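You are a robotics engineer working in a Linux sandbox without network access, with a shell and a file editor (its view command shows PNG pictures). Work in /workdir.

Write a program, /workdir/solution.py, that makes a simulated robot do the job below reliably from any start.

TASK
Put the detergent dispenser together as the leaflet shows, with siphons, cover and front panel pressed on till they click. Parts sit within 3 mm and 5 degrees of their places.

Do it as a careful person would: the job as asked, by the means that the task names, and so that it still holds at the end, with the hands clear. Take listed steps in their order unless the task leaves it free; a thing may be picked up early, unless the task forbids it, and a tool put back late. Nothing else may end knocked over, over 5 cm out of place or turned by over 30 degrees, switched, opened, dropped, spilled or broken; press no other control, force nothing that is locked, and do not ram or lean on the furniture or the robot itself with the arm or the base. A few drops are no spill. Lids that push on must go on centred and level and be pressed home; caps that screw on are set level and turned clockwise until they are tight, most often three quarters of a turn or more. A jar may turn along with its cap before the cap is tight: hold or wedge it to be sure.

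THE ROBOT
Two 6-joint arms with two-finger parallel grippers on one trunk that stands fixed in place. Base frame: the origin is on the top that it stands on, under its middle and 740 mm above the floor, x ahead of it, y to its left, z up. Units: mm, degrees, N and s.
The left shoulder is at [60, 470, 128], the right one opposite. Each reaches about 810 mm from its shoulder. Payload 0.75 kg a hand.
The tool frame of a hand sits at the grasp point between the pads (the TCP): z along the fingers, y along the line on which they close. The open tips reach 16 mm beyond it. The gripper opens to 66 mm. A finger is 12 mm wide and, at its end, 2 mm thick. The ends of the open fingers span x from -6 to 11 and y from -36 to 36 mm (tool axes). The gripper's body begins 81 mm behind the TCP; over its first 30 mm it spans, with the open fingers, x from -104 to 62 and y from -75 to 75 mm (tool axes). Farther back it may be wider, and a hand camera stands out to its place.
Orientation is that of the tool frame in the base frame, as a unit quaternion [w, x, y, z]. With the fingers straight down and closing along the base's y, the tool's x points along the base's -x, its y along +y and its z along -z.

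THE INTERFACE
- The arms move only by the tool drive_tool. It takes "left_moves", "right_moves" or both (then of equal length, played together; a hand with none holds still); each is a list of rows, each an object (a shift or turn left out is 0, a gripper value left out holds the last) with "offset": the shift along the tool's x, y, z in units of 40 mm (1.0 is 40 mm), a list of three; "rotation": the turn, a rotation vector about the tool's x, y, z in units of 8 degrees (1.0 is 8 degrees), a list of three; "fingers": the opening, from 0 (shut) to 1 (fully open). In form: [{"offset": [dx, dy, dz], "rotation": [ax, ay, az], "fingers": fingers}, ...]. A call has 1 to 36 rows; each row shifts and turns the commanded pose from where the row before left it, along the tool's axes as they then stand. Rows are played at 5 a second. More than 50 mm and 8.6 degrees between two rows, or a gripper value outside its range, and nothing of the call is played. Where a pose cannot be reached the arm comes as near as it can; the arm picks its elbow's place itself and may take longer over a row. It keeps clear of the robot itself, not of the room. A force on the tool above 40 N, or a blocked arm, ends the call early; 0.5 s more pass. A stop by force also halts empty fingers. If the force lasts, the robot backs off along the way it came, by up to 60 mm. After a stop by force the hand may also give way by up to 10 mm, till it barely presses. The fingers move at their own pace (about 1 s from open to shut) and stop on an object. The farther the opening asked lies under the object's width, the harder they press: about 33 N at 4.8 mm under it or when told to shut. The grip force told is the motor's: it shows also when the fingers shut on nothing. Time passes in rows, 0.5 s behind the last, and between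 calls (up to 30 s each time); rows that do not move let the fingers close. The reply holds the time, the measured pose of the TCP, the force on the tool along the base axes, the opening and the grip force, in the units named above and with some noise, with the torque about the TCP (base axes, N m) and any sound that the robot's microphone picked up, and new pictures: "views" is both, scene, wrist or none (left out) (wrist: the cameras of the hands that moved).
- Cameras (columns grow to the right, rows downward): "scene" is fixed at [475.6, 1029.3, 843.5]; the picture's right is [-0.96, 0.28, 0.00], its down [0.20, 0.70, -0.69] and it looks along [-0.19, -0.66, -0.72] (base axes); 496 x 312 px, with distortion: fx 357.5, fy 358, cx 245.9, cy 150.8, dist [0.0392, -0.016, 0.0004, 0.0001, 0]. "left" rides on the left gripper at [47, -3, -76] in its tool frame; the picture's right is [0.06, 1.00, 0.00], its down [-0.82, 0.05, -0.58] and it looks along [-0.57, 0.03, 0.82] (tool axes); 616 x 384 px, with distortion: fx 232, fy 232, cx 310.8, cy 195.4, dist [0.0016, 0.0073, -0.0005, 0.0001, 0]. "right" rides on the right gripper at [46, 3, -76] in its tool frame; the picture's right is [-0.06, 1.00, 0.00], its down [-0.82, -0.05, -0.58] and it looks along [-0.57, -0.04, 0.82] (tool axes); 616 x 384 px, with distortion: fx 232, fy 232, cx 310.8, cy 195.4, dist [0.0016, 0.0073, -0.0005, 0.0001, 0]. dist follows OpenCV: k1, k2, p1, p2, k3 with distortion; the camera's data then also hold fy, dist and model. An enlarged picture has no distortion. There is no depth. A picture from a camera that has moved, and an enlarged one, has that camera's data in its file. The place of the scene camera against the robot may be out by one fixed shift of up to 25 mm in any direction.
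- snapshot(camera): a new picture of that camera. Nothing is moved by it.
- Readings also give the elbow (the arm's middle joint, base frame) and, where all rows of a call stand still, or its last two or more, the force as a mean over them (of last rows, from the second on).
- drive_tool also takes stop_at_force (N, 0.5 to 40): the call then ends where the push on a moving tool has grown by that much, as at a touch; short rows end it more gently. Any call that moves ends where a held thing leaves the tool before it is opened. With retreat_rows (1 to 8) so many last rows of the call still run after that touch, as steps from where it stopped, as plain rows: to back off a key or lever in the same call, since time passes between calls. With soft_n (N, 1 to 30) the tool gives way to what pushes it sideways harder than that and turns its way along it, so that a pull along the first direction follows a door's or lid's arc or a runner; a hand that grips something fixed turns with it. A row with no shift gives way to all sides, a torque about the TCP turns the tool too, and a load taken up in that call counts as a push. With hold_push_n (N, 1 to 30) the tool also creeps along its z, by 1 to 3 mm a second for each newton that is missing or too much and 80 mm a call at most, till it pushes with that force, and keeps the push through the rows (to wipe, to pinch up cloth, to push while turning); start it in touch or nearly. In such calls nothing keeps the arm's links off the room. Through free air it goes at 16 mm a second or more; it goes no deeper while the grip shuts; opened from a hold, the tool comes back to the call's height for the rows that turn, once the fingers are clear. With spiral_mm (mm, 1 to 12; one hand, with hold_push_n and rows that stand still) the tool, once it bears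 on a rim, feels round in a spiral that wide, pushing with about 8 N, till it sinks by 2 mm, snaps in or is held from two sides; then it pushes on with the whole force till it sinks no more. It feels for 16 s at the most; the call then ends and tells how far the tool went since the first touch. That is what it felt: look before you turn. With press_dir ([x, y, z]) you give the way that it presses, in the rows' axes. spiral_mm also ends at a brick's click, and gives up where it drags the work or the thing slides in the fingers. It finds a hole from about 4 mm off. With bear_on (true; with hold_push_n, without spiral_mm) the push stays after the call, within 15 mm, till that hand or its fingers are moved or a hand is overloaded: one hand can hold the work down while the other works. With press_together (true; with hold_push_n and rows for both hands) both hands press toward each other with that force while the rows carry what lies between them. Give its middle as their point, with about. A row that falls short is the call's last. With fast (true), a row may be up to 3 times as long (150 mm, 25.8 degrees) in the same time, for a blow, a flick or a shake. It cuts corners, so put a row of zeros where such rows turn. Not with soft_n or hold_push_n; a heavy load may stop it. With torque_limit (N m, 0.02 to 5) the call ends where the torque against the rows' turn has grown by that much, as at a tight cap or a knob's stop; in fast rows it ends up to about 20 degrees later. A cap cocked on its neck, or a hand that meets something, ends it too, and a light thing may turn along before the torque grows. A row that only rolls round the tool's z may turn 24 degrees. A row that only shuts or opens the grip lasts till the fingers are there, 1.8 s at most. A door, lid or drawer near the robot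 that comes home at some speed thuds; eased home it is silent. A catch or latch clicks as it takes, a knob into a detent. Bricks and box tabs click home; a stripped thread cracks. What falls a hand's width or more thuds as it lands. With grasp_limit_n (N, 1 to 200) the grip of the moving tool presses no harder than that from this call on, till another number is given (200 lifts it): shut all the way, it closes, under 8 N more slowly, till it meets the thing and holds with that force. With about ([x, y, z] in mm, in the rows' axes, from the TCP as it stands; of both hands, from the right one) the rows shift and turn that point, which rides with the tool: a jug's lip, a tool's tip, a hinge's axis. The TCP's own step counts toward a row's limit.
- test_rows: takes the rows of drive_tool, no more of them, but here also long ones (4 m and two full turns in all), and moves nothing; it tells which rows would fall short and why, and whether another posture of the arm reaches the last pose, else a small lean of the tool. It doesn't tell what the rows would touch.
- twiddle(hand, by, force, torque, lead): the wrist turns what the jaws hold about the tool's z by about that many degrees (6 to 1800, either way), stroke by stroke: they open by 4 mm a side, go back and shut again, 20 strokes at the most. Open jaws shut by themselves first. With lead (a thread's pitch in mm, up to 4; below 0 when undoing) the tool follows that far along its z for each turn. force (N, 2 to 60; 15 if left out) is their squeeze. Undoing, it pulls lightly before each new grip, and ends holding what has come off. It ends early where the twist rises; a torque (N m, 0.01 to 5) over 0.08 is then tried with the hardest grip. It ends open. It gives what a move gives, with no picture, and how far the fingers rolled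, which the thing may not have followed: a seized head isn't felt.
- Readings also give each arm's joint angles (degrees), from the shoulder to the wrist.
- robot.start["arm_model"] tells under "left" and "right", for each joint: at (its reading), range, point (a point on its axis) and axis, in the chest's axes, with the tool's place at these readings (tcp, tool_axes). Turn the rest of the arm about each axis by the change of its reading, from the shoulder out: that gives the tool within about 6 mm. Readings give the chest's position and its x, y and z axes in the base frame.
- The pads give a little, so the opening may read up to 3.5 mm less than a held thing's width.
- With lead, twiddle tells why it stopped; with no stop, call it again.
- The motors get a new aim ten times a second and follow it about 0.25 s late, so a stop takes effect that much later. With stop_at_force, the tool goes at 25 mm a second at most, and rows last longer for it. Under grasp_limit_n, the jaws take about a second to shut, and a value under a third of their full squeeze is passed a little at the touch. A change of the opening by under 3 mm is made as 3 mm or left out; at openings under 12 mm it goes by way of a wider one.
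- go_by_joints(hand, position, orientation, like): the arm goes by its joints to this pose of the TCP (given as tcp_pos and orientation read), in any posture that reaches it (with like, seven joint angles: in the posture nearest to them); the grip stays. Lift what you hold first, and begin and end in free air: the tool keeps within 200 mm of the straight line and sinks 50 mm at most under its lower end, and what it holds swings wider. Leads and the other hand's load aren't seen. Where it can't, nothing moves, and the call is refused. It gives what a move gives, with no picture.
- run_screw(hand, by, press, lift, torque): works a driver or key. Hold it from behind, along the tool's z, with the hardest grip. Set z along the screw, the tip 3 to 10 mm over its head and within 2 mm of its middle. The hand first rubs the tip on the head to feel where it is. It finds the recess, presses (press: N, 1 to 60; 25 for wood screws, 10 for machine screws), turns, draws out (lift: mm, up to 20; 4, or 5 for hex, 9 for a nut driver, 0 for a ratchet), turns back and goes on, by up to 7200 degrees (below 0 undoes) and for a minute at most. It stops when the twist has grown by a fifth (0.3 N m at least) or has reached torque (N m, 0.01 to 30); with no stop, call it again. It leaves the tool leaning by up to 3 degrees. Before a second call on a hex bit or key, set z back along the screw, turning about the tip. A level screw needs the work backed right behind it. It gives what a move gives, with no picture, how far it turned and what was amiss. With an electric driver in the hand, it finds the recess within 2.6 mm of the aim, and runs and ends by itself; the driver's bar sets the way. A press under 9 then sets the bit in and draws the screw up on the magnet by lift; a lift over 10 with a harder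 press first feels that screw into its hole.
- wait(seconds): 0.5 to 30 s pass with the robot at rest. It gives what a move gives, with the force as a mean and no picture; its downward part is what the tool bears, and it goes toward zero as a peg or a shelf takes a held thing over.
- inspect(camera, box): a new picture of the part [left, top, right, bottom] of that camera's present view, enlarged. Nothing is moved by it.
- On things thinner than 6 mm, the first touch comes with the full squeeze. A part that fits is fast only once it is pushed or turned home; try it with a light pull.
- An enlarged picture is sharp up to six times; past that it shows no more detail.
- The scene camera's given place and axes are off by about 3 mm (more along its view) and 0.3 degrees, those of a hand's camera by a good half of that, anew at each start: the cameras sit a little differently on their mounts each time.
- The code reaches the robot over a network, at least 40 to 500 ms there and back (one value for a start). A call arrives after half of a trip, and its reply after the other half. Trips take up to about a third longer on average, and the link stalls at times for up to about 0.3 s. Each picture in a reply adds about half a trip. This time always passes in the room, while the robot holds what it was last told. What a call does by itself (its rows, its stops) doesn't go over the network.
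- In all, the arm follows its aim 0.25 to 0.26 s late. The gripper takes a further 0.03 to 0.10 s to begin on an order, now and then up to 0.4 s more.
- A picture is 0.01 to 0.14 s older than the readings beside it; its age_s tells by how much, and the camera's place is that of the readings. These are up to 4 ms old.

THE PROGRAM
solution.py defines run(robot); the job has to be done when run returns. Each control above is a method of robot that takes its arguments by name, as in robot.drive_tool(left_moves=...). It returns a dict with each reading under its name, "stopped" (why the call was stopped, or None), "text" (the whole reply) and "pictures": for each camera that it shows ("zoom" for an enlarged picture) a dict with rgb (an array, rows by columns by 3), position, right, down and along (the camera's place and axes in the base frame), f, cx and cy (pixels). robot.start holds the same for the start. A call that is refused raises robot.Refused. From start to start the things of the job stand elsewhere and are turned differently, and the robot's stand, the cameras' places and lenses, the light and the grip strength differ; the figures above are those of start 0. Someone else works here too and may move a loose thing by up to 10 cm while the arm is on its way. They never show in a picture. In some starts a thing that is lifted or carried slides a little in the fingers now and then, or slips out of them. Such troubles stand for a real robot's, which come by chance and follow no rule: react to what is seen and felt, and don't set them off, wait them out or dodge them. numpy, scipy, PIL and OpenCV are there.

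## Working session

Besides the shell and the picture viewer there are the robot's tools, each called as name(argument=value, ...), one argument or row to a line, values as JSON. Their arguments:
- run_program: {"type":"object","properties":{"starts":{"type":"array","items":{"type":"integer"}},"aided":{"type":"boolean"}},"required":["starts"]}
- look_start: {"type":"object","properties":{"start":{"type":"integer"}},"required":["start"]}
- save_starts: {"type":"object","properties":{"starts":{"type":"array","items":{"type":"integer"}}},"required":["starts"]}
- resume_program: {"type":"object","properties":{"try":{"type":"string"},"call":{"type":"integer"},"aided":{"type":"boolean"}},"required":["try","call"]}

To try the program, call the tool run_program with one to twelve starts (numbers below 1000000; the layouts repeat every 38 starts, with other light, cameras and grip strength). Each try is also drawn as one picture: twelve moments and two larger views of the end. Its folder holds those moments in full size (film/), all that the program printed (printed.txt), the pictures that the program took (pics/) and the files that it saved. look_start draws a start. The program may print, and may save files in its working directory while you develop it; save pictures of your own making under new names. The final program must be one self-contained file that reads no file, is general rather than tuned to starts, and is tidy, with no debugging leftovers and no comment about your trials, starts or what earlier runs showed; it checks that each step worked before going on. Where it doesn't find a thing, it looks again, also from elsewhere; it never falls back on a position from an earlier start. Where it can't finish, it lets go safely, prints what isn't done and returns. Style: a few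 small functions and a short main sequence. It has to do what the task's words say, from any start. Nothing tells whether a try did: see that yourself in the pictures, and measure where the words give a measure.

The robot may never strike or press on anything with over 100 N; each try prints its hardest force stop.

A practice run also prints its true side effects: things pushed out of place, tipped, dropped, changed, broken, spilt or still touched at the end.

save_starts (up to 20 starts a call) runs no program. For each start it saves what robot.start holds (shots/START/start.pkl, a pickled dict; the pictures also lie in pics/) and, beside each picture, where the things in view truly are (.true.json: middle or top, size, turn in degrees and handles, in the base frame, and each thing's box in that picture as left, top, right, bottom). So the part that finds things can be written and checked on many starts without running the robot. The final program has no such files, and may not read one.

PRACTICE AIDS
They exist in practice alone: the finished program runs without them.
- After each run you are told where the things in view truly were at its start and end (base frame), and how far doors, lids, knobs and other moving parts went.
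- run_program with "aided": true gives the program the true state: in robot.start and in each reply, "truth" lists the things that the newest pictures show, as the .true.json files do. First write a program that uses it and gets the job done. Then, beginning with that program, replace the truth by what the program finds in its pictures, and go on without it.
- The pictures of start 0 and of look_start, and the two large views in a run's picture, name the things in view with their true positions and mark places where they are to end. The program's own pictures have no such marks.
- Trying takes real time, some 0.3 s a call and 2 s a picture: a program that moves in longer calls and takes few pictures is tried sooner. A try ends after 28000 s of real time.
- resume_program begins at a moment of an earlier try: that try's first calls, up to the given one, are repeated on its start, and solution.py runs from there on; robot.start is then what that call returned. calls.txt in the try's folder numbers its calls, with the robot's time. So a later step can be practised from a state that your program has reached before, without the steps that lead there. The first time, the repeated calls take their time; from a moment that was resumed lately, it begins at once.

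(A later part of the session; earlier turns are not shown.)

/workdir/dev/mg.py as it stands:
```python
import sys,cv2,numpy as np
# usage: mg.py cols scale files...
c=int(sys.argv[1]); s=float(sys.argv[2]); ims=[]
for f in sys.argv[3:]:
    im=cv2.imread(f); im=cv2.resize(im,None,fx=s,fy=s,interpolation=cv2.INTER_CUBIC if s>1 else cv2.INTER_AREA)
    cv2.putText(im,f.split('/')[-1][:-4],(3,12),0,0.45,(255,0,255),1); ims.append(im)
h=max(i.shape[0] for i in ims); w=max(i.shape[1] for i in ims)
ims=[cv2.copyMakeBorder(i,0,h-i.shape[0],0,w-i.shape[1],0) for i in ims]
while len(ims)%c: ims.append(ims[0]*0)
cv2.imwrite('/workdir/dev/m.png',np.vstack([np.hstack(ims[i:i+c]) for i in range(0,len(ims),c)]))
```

View /workdir/dev/m.png

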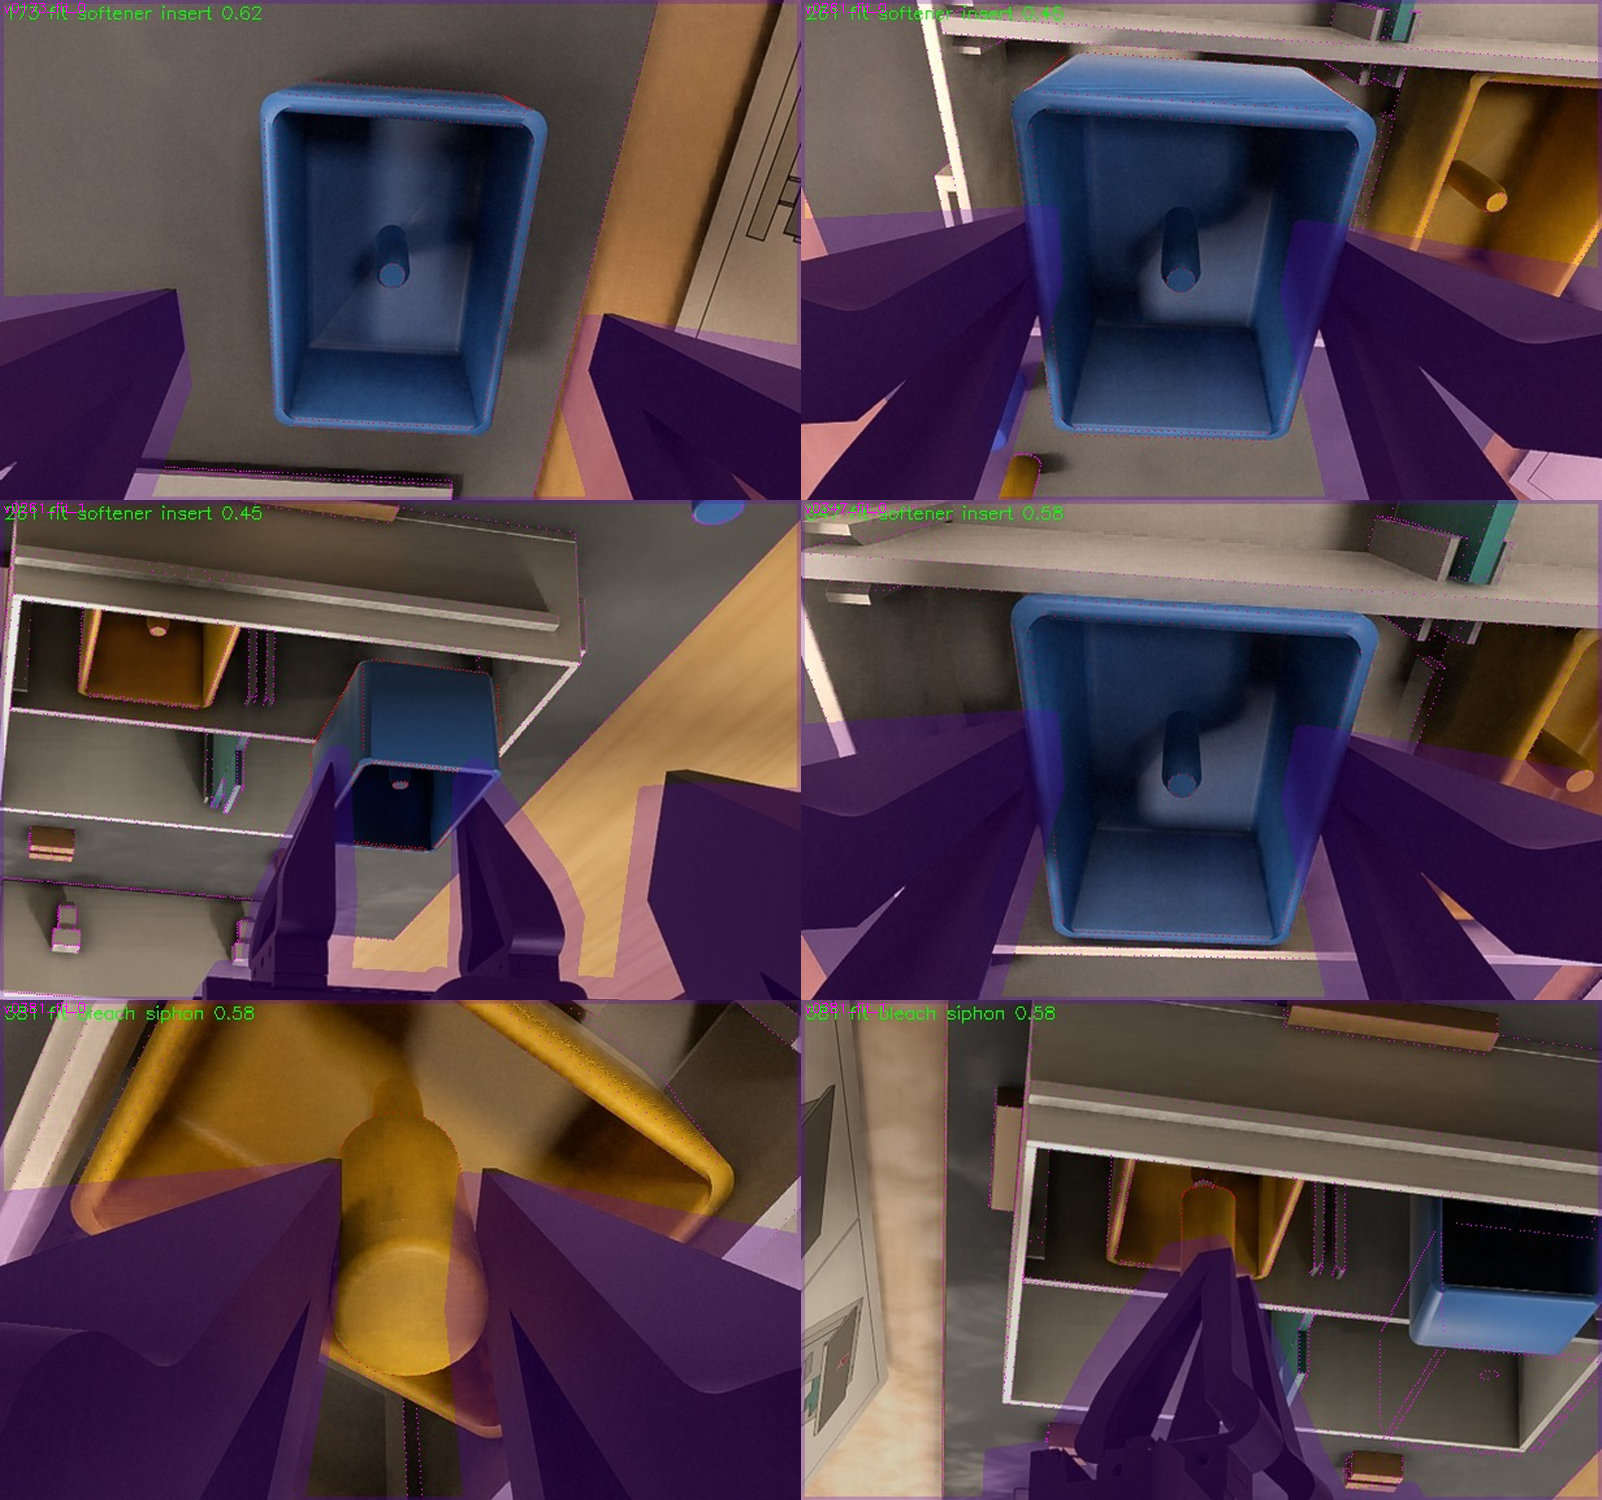

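```bash
cd /workdir && python3 - <<'E'
import pickle,numpy as np
np.set_printoptions(precision=2,suppress=True,linewidth=170)
R,V=pickle.load(open('/workdir/runs/015_start28/rec.pkl','rb'))
R=[m for m in R if len(m[0])==1]
c,s=np.cos(np.radians(-45)),np.sin(np.radians(-45));M=np.array([[c,s,0],[-s,c,0],[0,0,1]])
p0=R[0][2];q0=R[0][6]
for i,m in enumerate(R):
    if m[0] in 'CF' and i%2: continue
    print(m[0],'%.1f'%m[1],M@(m[2]-p0),(M@m[4]).round(1),m[6]-q0,m[7][[0,1,3,5]])
E
```

```text
A 10.3 [0. 0. 0.] [0.4 0.5 4.6] [0. 0. 0. 0. 0. 0.] [ 45.1   4.9 102.9  72.2]
A 11.4 [-0.07 -0.07 -0.2 ] [-0.6  0.2  2.8] [-0.01 -0.    0.04  0.   -0.04 -0.01] [ 45.1   4.9 102.9  72.2]
A 12.5 [-0.14 -0.14 -0.4 ] [-0.1  0.4  3.1] [-0.02 -0.    0.08  0.   -0.08  0.08] [ 45.1   5.  102.9  72.2]
A 13.6 [-0.42 -0.14 -0.6 ] [-0.5  0.2  2.4] [ 0.    0.02  0.09 -0.05 -0.01  0.12] [ 45.1   5.  103.   72.2]
A 14.6 [-0.49 -0.21 -0.7 ] [-0.1 -0.3  2.5] [-0.01  0.02  0.12 -0.05 -0.03  0.11] [ 45.1   5.  103.   72.2]
A 15.7 [-0.49 -0.21 -0.9 ] [-0.8  0.4  2.7] [-0.01  0.03  0.14 -0.05 -0.07  0.11] [ 45.1   5.  103.   72.2]
A 16.8 [-0.64 -0.21 -1.  ] [-0.3  0.6  2.7] [-0.01  0.01  0.19 -0.05 -0.09  0.11] [ 45.2   5.  103.   72.2]
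A 17.8 [-0.78 -0.35 -1.1 ] [-0.4 -0.9  2.1] [-0.03 -0.01  0.23 -0.05 -0.12  0.09] [ 45.2   5.  103.   72.2]
B 19.2 [-0.85 -0.42 -1.2 ] [-0.8  0.6  1.9] [-0.04 -0.02  0.26 -0.05 -0.14  0.08] [ 45.2   5.  103.   72.2]
B 20.6 [-0.85 -0.42 -1.4 ] [-0.6 -0.7  1.5] [-0.04 -0.    0.29 -0.05 -0.18  0.08] [ 45.2   5.  103.1  72.2]
B 21.9 [-0.92 -0.49 -1.5 ] [-0.5 -0.9  1.6] [-0.05 -0.01  0.32 -0.05 -0.2   0.07] [ 45.2   5.  103.1  72.2]
B 23.3 [-0.99 -0.57 -1.6 ] [-1.1 -0.5  1.7] [-0.06 -0.02  0.34 -0.05 -0.22  0.16] [ 45.2   5.1 103.1  72.1]
B 24.6 [-0.71 -0.71 -1.8 ] [-0.4  0.   1.8] [-0.12  0.14  0.18  0.02 -0.07  0.09] [ 45.2   5.1 103.1  72.1]
C 26.8 [-0.57 -0.71 -2.  ] [-0.3  1.4  1.5] [-0.09  0.08  0.3  -0.05 -0.27  0.14] [ 45.2   5.1 103.1  72.1]
C 28.9 [-0.14 -0.71 -2.7 ] [-1.6 -0.8  1.3] [-0.09  0.2   0.29 -0.05 -0.38  0.29] [ 45.2   5.2 103.1  71.9]
C 31.1 [-0.28 -0.57 -2.9 ] [ 3.3 -0.6  2.1] [-0.06  0.18  0.34 -0.05 -0.42  0.31] [ 45.2   5.2 103.2  71.9]
C 33.2 [-0.42 -0.57 -3.1 ] [-1.3  0.   1.4] [-0.1   0.26  0.28  0.02 -0.29  0.36] [ 45.2   5.2 103.2  71.9]
C 35.4 [-0.28 -0.57 -3.3 ] [ 0.1 -0.1  2.5] [-0.06  0.21  0.39 -0.05 -0.5   0.42] [ 45.2   5.2 103.2  71.8]
C 37.5 [-0.35 -0.49 -3.5 ] [ 1.  -0.   1.9] [-0.05  0.21  0.43 -0.05 -0.54  0.43] [ 45.2   5.2 103.2  71.8]
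C 39.6 [-0.42 -0.42 -3.7 ] [-0.9 -1.5  1. ] [-0.08  0.3   0.35  0.02 -0.4   0.38] [ 45.1   5.2 103.2  71.8]
C 41.8 [-0.71  0.14 -3.7 ] [ 1.  -1.6  0.9] [ 0.01  0.25  0.42  0.02 -0.41  0.62] [ 45.1   5.3 103.3  71.9]
C 43.9 [-0.71  1.13 -3.9 ] [ 2.2 -1.9  2.2] [ 0.16  0.26  0.45  0.02 -0.45  0.77] [ 44.9   5.3 103.3  71.8]
C 46.1 [-0.78  1.48 -4.  ] [-0.8 -1.8  0.7] [ 0.24  0.32  0.39 -0.02 -0.35  0.76] [ 44.9   5.3 103.3  71.8]
C 48.2 [-0.78  1.63 -4.1 ] [ 1.1 -1.4  2. ] [ 0.26  0.33  0.4  -0.02 -0.37  0.78] [ 44.9   5.3 103.3  71.8]
C 50.4 [-1.06  2.76 -4.5 ] [ 2.1 -0.9  0.5] [ 0.44  0.3   0.51 -0.02 -0.45  0.96] [ 44.7   5.3 103.3  71.8]
C 52.5 [-1.34  3.61 -4.3 ] [ 1.9 -0.9 -0.6] [ 0.54  0.33  0.43  0.05 -0.26  1.03] [ 44.6   5.3 103.4  71.9]
C 54.6 [-1.34  4.17 -4.4 ] [ 3.6 -1.8  1.5] [ 0.62  0.34  0.45  0.05 -0.27  1.12] [ 44.5   5.3 103.4  71.9]
C 56.8 [-1.63  4.74 -4.6 ] [-1.7 -1.3 -0.4] [ 0.73  0.37  0.45  0.   -0.2   1.2 ] [ 44.4   5.3 103.4  71.9]
C 58.9 [-1.56  5.23 -4.5 ] [-0.4 -1.3  1.1] [ 0.81  0.38  0.42  0.   -0.18  1.27] [ 44.3   5.3 103.4  71.9]
C 61.1 [-1.77  5.59 -4.7 ] [ 4.  -1.1  0.9] [ 0.84  0.28  0.58  0.05 -0.35  1.29] [ 44.2   5.3 103.4  71.9]
C 63.2 [-1.63  6.86 -4.5 ] [-0.6 -1.1  0.1] [ 1.04  0.3   0.52  0.05 -0.31  1.49] [ 44.    5.3 103.4  71.9]
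D 64.6 [-1.63  7.   -4.5 ] [ 0.5 -1.1  0. ] [ 1.06  0.3   0.52  0.05 -0.31  1.51] [ 44.    5.3 103.4  71.9]
D 66.0 [-1.7   7.07 -4.5 ] [ 1.  -1.6  0.4] [ 1.07  0.29  0.53  0.05 -0.31  1.52] [ 44.    5.3 103.4  71.9]
D 67.3 [-1.7   7.21 -4.5 ] [ 0.3 -1.   0. ] [ 1.09  0.29  0.53  0.05 -0.31  1.54] [ 44.    5.3 103.4  71.9]
D 68.7 [-1.77  7.28 -4.5 ] [ 0.4 -1.5  0. ] [ 1.13  0.34  0.46  0.01 -0.19  1.59] [ 44.    5.3 103.4  71.9]
D 70.0 [-1.77  7.28 -4.5 ] [ 0.9 -1.3 -0.3] [ 1.13  0.34  0.46  0.01 -0.19  1.59] [ 44.    5.3 103.4  71.9]
D 71.4 [-1.77  7.42 -4.5 ] [ 0.2 -1.2  0.1] [ 1.15  0.34  0.46  0.01 -0.19  1.61] [ 44.    5.3 103.4  71.9]
E 72.5 [-1.77  7.42 -4.5 ] [ 0.6 -1.3  0. ] [ 1.15  0.34  0.46  0.01 -0.19  1.61] [ 44.    5.3 103.4  71.9]
E 73.5 [-1.84  7.35 -4.6 ] [ 0.4 -0.9  0.3] [ 1.14  0.34  0.49  0.01 -0.21  1.6 ] [ 43.9   5.3 103.4  71.9]
E 74.6 [-1.84  7.35 -4.6 ] [ 0.4 -0.8 -0.1] [ 1.14  0.34  0.49  0.01 -0.21  1.6 ] [ 43.9   5.3 103.4  71.9]
E 75.7 [-1.91  7.42 -4.6 ] [ 0.4 -0.1 -0.2] [ 1.15  0.32  0.51  0.01 -0.22  1.61] [ 43.9   5.3 103.4  71.9]
E 76.8 [-1.91  7.42 -4.6 ] [ 0.1 -0.8 -0.5] [ 1.15  0.32  0.51  0.01 -0.22  1.61] [ 43.9   5.3 103.4  71.9]
E 77.8 [-1.91  7.57 -4.6 ] [ 0.6 -1.3  0.2] [ 1.17  0.32  0.5   0.01 -0.22  1.63] [ 43.9   5.3 103.4  71.9]
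F 80.0 [-1.77  7.57 -4.6 ] [-3.3 -0.6 -0.7] [ 1.15  0.28  0.56  0.05 -0.33  1.6 ] [ 43.9   5.3 103.4  71.9]
F 82.1 [-1.77  7.57 -4.7 ] [-0.6  0.3  0.5] [ 1.15  0.29  0.57  0.05 -0.35  1.6 ] [ 43.9   5.3 103.4  71.9]
F 84.3 [-0.99  7.92 -4.7 ] [-2.5 -0.3  0.8] [ 1.24  0.34  0.51 -0.02 -0.49  1.71] [ 43.9   5.3 103.4  71.7]
F 86.4 [-0.99  7.92 -4.7 ] [0.4 0.2 0.1] [ 1.24  0.34  0.51 -0.02 -0.49  1.71] [ 43.9   5.3 103.4  71.7]
F 88.5 [-1.06  7.85 -4.8 ] [ 3.4 -0.   0.8] [ 1.22  0.33  0.54 -0.02 -0.51  1.7 ] [ 43.9   5.3 103.4  71.7]
F 90.7 [-1.13  7.78 -4.9 ] [-2.1 -0.3 -0.5] [ 1.21  0.32  0.57 -0.02 -0.53  1.68] [ 43.9   5.3 103.4  71.7]
F 92.8 [-1.63  7.14 -5.1 ] [-3.4  1.6 -0.8] [ 1.08  0.34  0.59  0.05 -0.42  1.58] [ 44.    5.3 103.4  71.8]
F 95.0 [-1.63  6.01 -4.8 ] [-3.3  1.8 -1.5] [ 0.91  0.32  0.56  0.05 -0.36  1.36] [ 44.2   5.3 103.4  71.9]
F 97.1 [-1.48  5.59 -4.8 ] [-0.8  1.4  0.9] [ 0.9   0.31  0.56 -0.06 -0.41  1.38] [ 44.2   5.3 103.4  71.8]
F 99.3 [-1.48  5.44 -4.9 ] [-0.1  1.2  0.6] [ 0.88  0.32  0.57 -0.06 -0.42  1.36] [ 44.3   5.3 103.4  71.8]
F 101.4 [-1.48  5.02 -5.1 ] [0.2 2.1 1.1] [ 0.75  0.36  0.56  0.05 -0.41  1.1 ] [ 44.3   5.3 103.4  71.8]
F 103.5 [-1.56  4.1  -5.1 ] [ 2.3  1.  -0.5] [ 0.61  0.34  0.58  0.05 -0.41  0.96] [ 44.5   5.3 103.4  71.8]
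F 105.7 [-1.56  3.82 -5.1 ] [-0.3  2.  -0.5] [ 0.57  0.34  0.58  0.05 -0.41  0.91] [ 44.5   5.3 103.4  71.8]
F 107.8 [-1.41  3.54 -5.1 ] [ 0.1  1.6 -0.1] [ 0.52  0.37  0.55  0.05 -0.41  0.87] [ 44.6   5.3 103.4  71.8]
F 110.0 [-1.63  2.33 -5.4 ] [ 2.7  1.1 -0.2] [ 0.34  0.35  0.64  0.04 -0.47  0.69] [ 44.7   5.3 103.4  71.8]
G 112.8 [-1.48 -0.92 -5.1 ] [1.6 0.4 2.3] [-0.11  0.33  0.6  -0.07 -0.46  0.38] [ 45.3   5.3 103.4  71.8]
G 115.7 [-1.48 -3.46 -5.3 ] [0.1 1.4 1.2] [-0.52  0.28  0.71 -0.03 -0.62 -0.15] [ 45.6   5.3 103.4  71.8]
G 118.6 [-1.34 -5.44 -4.9 ] [-1.6  1.3  0. ] [-0.83  0.28  0.62 -0.03 -0.54 -0.46] [ 46.    5.3 103.4  71.8]
G 121.5 [-1.48 -9.83 -5.2 ] [0.4 1.3 0.7] [-1.54  0.39  0.54  0.03 -0.42 -1.04] [ 46.6   5.3 103.4  71.8]
G 124.3 [ -1.91 -13.08  -5.2 ] [-0.8  2.3  1.7] [-2.04  0.33  0.62  0.02 -0.43 -1.54] [ 47.1   5.3 103.5  71.8]
G 127.2 [ -1.56 -15.27  -5.3 ] [-2.4  1.   0.1] [-2.35  0.32  0.65 -0.04 -0.61 -1.87] [ 47.5   5.3 103.5  71.8]
G 130.1 [ -2.05 -19.3   -5.  ] [-1.5  1.5 -0.2] [-3.    0.34  0.56  0.01 -0.39 -2.54] [ 48.1   5.3 103.4  71.9]
G 132.9 [ -2.19 -21.14  -5.2 ] [-6.2  1.7 -2.3] [-3.29  0.35  0.59  0.01 -0.42 -2.82] [ 48.4   5.4 103.4  71.9]
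G 135.8 [ -1.98 -24.32  -4.9 ] [1.8 0.6 1.3] [-3.78  0.4   0.46  0.   -0.35 -3.27] [ 48.9   5.4 103.4  71.8]
G 138.7 [ -2.19 -28.07  -4.9 ] [-1.7  0.8 -0.7] [-4.33  0.48  0.36 -0.06 -0.22 -3.84] [ 49.4   5.4 103.3  71.9]
H 139.8 [ -2.76 -31.18  -4.6 ] [-4.   1.3 -1.8] [-4.81  0.41  0.4  -0.06 -0.18 -4.32] [ 50.    5.4 103.3  71.9]
H 140.8 [ -2.97 -33.66  -4.8 ] [-4.   1.8 -1.6] [-5.19  0.42  0.42 -0.07 -0.22 -4.66] [ 50.3   5.4 103.3  72. ]
H 141.9 [ -3.32 -37.97  -4.6 ] [-5.5  2.1 -1. ] [-5.86  0.42  0.38 -0.08 -0.18 -5.33] [ 51.    5.4 103.3  72. ]
H 143.0 [ -3.39 -39.6   -4.7 ] [-6.3  1.3 -0.6] [-6.11  0.44  0.37 -0.08 -0.19 -5.62] [ 51.3   5.4 103.2  72. ]
H 144.0 [ -3.68 -43.13  -4.4 ] [-5.4  1.9  0.2] [-6.66  0.45  0.3  -0.09 -0.13 -6.16] [ 51.8   5.4 103.2  72. ]
H 145.1 [ -3.89 -45.75  -5.1 ] [-8.9  2.3 -1.2] [-7.12  0.54  0.32  0.01 -0.18 -6.65] [ 52.2   5.5 103.2  72. ]
H 146.2 [ -4.03 -48.58  -5.2 ] [-5.9  2.1 -1.2] [-7.55  0.59  0.28  0.01 -0.19 -7.09] [ 52.7   5.5 103.2  72. ]
H 147.3 [ -4.1  -50.91  -4.9 ] [-8.6  2.5 -2.4] [-7.91  0.62  0.18  0.   -0.12 -7.44] [ 53.    5.6 103.1  72. ]
H 148.3 [ -4.17 -53.67  -5.  ] [-8.6  2.8 -2.6] [-8.33  0.68  0.12 -0.   -0.12 -7.86] [ 53.4   5.6 103.   72.1]
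H 149.4 [ -4.31 -57.06  -4.9 ] [-9.3  2.6 -2.3] [-8.85  0.74  0.02 -0.01 -0.08 -8.38] [ 54.    5.7 102.9  72.1]
I 152.1 [ -4.31 -61.02  -5.4 ] [-7.1  1.8 -1.5] [-9.44  0.88 -0.07 -0.02 -0.13 -8.97] [ 54.5   5.9 102.8  72.1]
I 154.7 [ -4.1 -63.5  -5.4] [-7.9  3.1 -1.6] [-9.81  0.99 -0.21 -0.02 -0.1  -9.34] [ 54.9   6.  102.6  72.1]
I 157.4 [ -4.03 -66.26  -5.1 ] [-5.6  1.8 -1.9] [-10.26   1.02  -0.3    0.04  -0.13  -9.8 ] [ 55.4   6.  102.5  72.2]
I 160.1 [ -4.6  -68.94  -4.4 ] [-7.7  3.  -2.5] [-10.7    1.06  -0.5    0.07   0.19 -10.25] [ 55.8   6.  102.4  72.4]
I 162.8 [ -4.03 -72.34  -4.2 ] [-7.3  1.8 -1.1] [-11.19   1.26  -0.81   0.06   0.29 -10.74] [ 56.3   6.2 102.1  72.4]
I 165.4 [ -3.82 -75.24  -4.1 ] [-8.5  3.5 -1.9] [-11.61   1.4   -1.01   0.05   0.36 -11.16] [ 56.7   6.3 102.   72.5]
I 168.1 [ -3.68 -77.78  -4.2 ] [-8.5  2.3 -1.4] [-11.99   1.52  -1.15   0.05   0.38 -11.53] [ 57.1   6.4 101.8  72.5]
I 170.8 [ -3.61 -80.68  -4.6 ] [-7.2  3.4 -1.5] [-12.41   1.67  -1.26   0.04   0.35 -11.96] [ 57.5   6.6 101.7  72.5]
I 173.4 [ -3.54 -84.    -4.7 ] [-8.6  3.3 -1.7] [-12.9    1.82  -1.44   0.03   0.38 -12.4 ] [ 58.    6.7 101.5  72.5]
I 176.1 [ -3.96 -86.83  -4.6 ] [-7.1  3.  -2.5] [-13.32   1.75  -1.38   0.     0.22 -12.8 ] [ 58.4   6.8 101.4  72.5]
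```

```bash
cd /workdir && grep -E "^ *(35[5-9]|36[0-9]|370|43[3-9]|44[0-9]) .*locate" runs/014_start28/log.txt; cd runs/014_start28; ls v035* v043*; python3 ../../dev/mg.py 2 1.3 v0359_fit_0.jpg v0436_fit_0.jpg v0022_fit_0.jpg v0022_fit_1.jpg v0557_fit_0.jpg v0559_fit_0.jpg v0559_fit_1.jpg 2>&1 | tail -1;  python3 ../../dev/mg.py 2 1.3 v0359_fit_0.jpg v0436_fit_0.jpg v0022_fit_0.jpg v0022_fit_1.jpg v0559_fit_0.jpg v0559_fit_1.jpg
```

```text
 358 769s locate l  m0.44 n148 [-0.4  0.2  3.6  0.6 -0.  -0.4]
 368 796s locate l  m0.54 n944 [-1.8  1.7 -4.2 -0.2  0.   0.4]
 370 798s locate r  m0.62 n1287 [-0.  0. -0.  0.  0.  0.]
 435 951s locate l  m0.71 n679 [-2.7 -1.3  1.8  0.3 -0.5 -0.1]
 448 984s locate l  m0.54 n837 [ 2.5 -2.6 -3.1  0.1 -0.1 -0.1]
 449 985s locate r  m0.58 n1211 [-0.1 -0.1 -0.  -0.   0.  -0. ]
v0355_fit_0.jpg
v0355_fit_1.jpg
v0359_fit_0.jpg
v0436_fit_0.jpg
```

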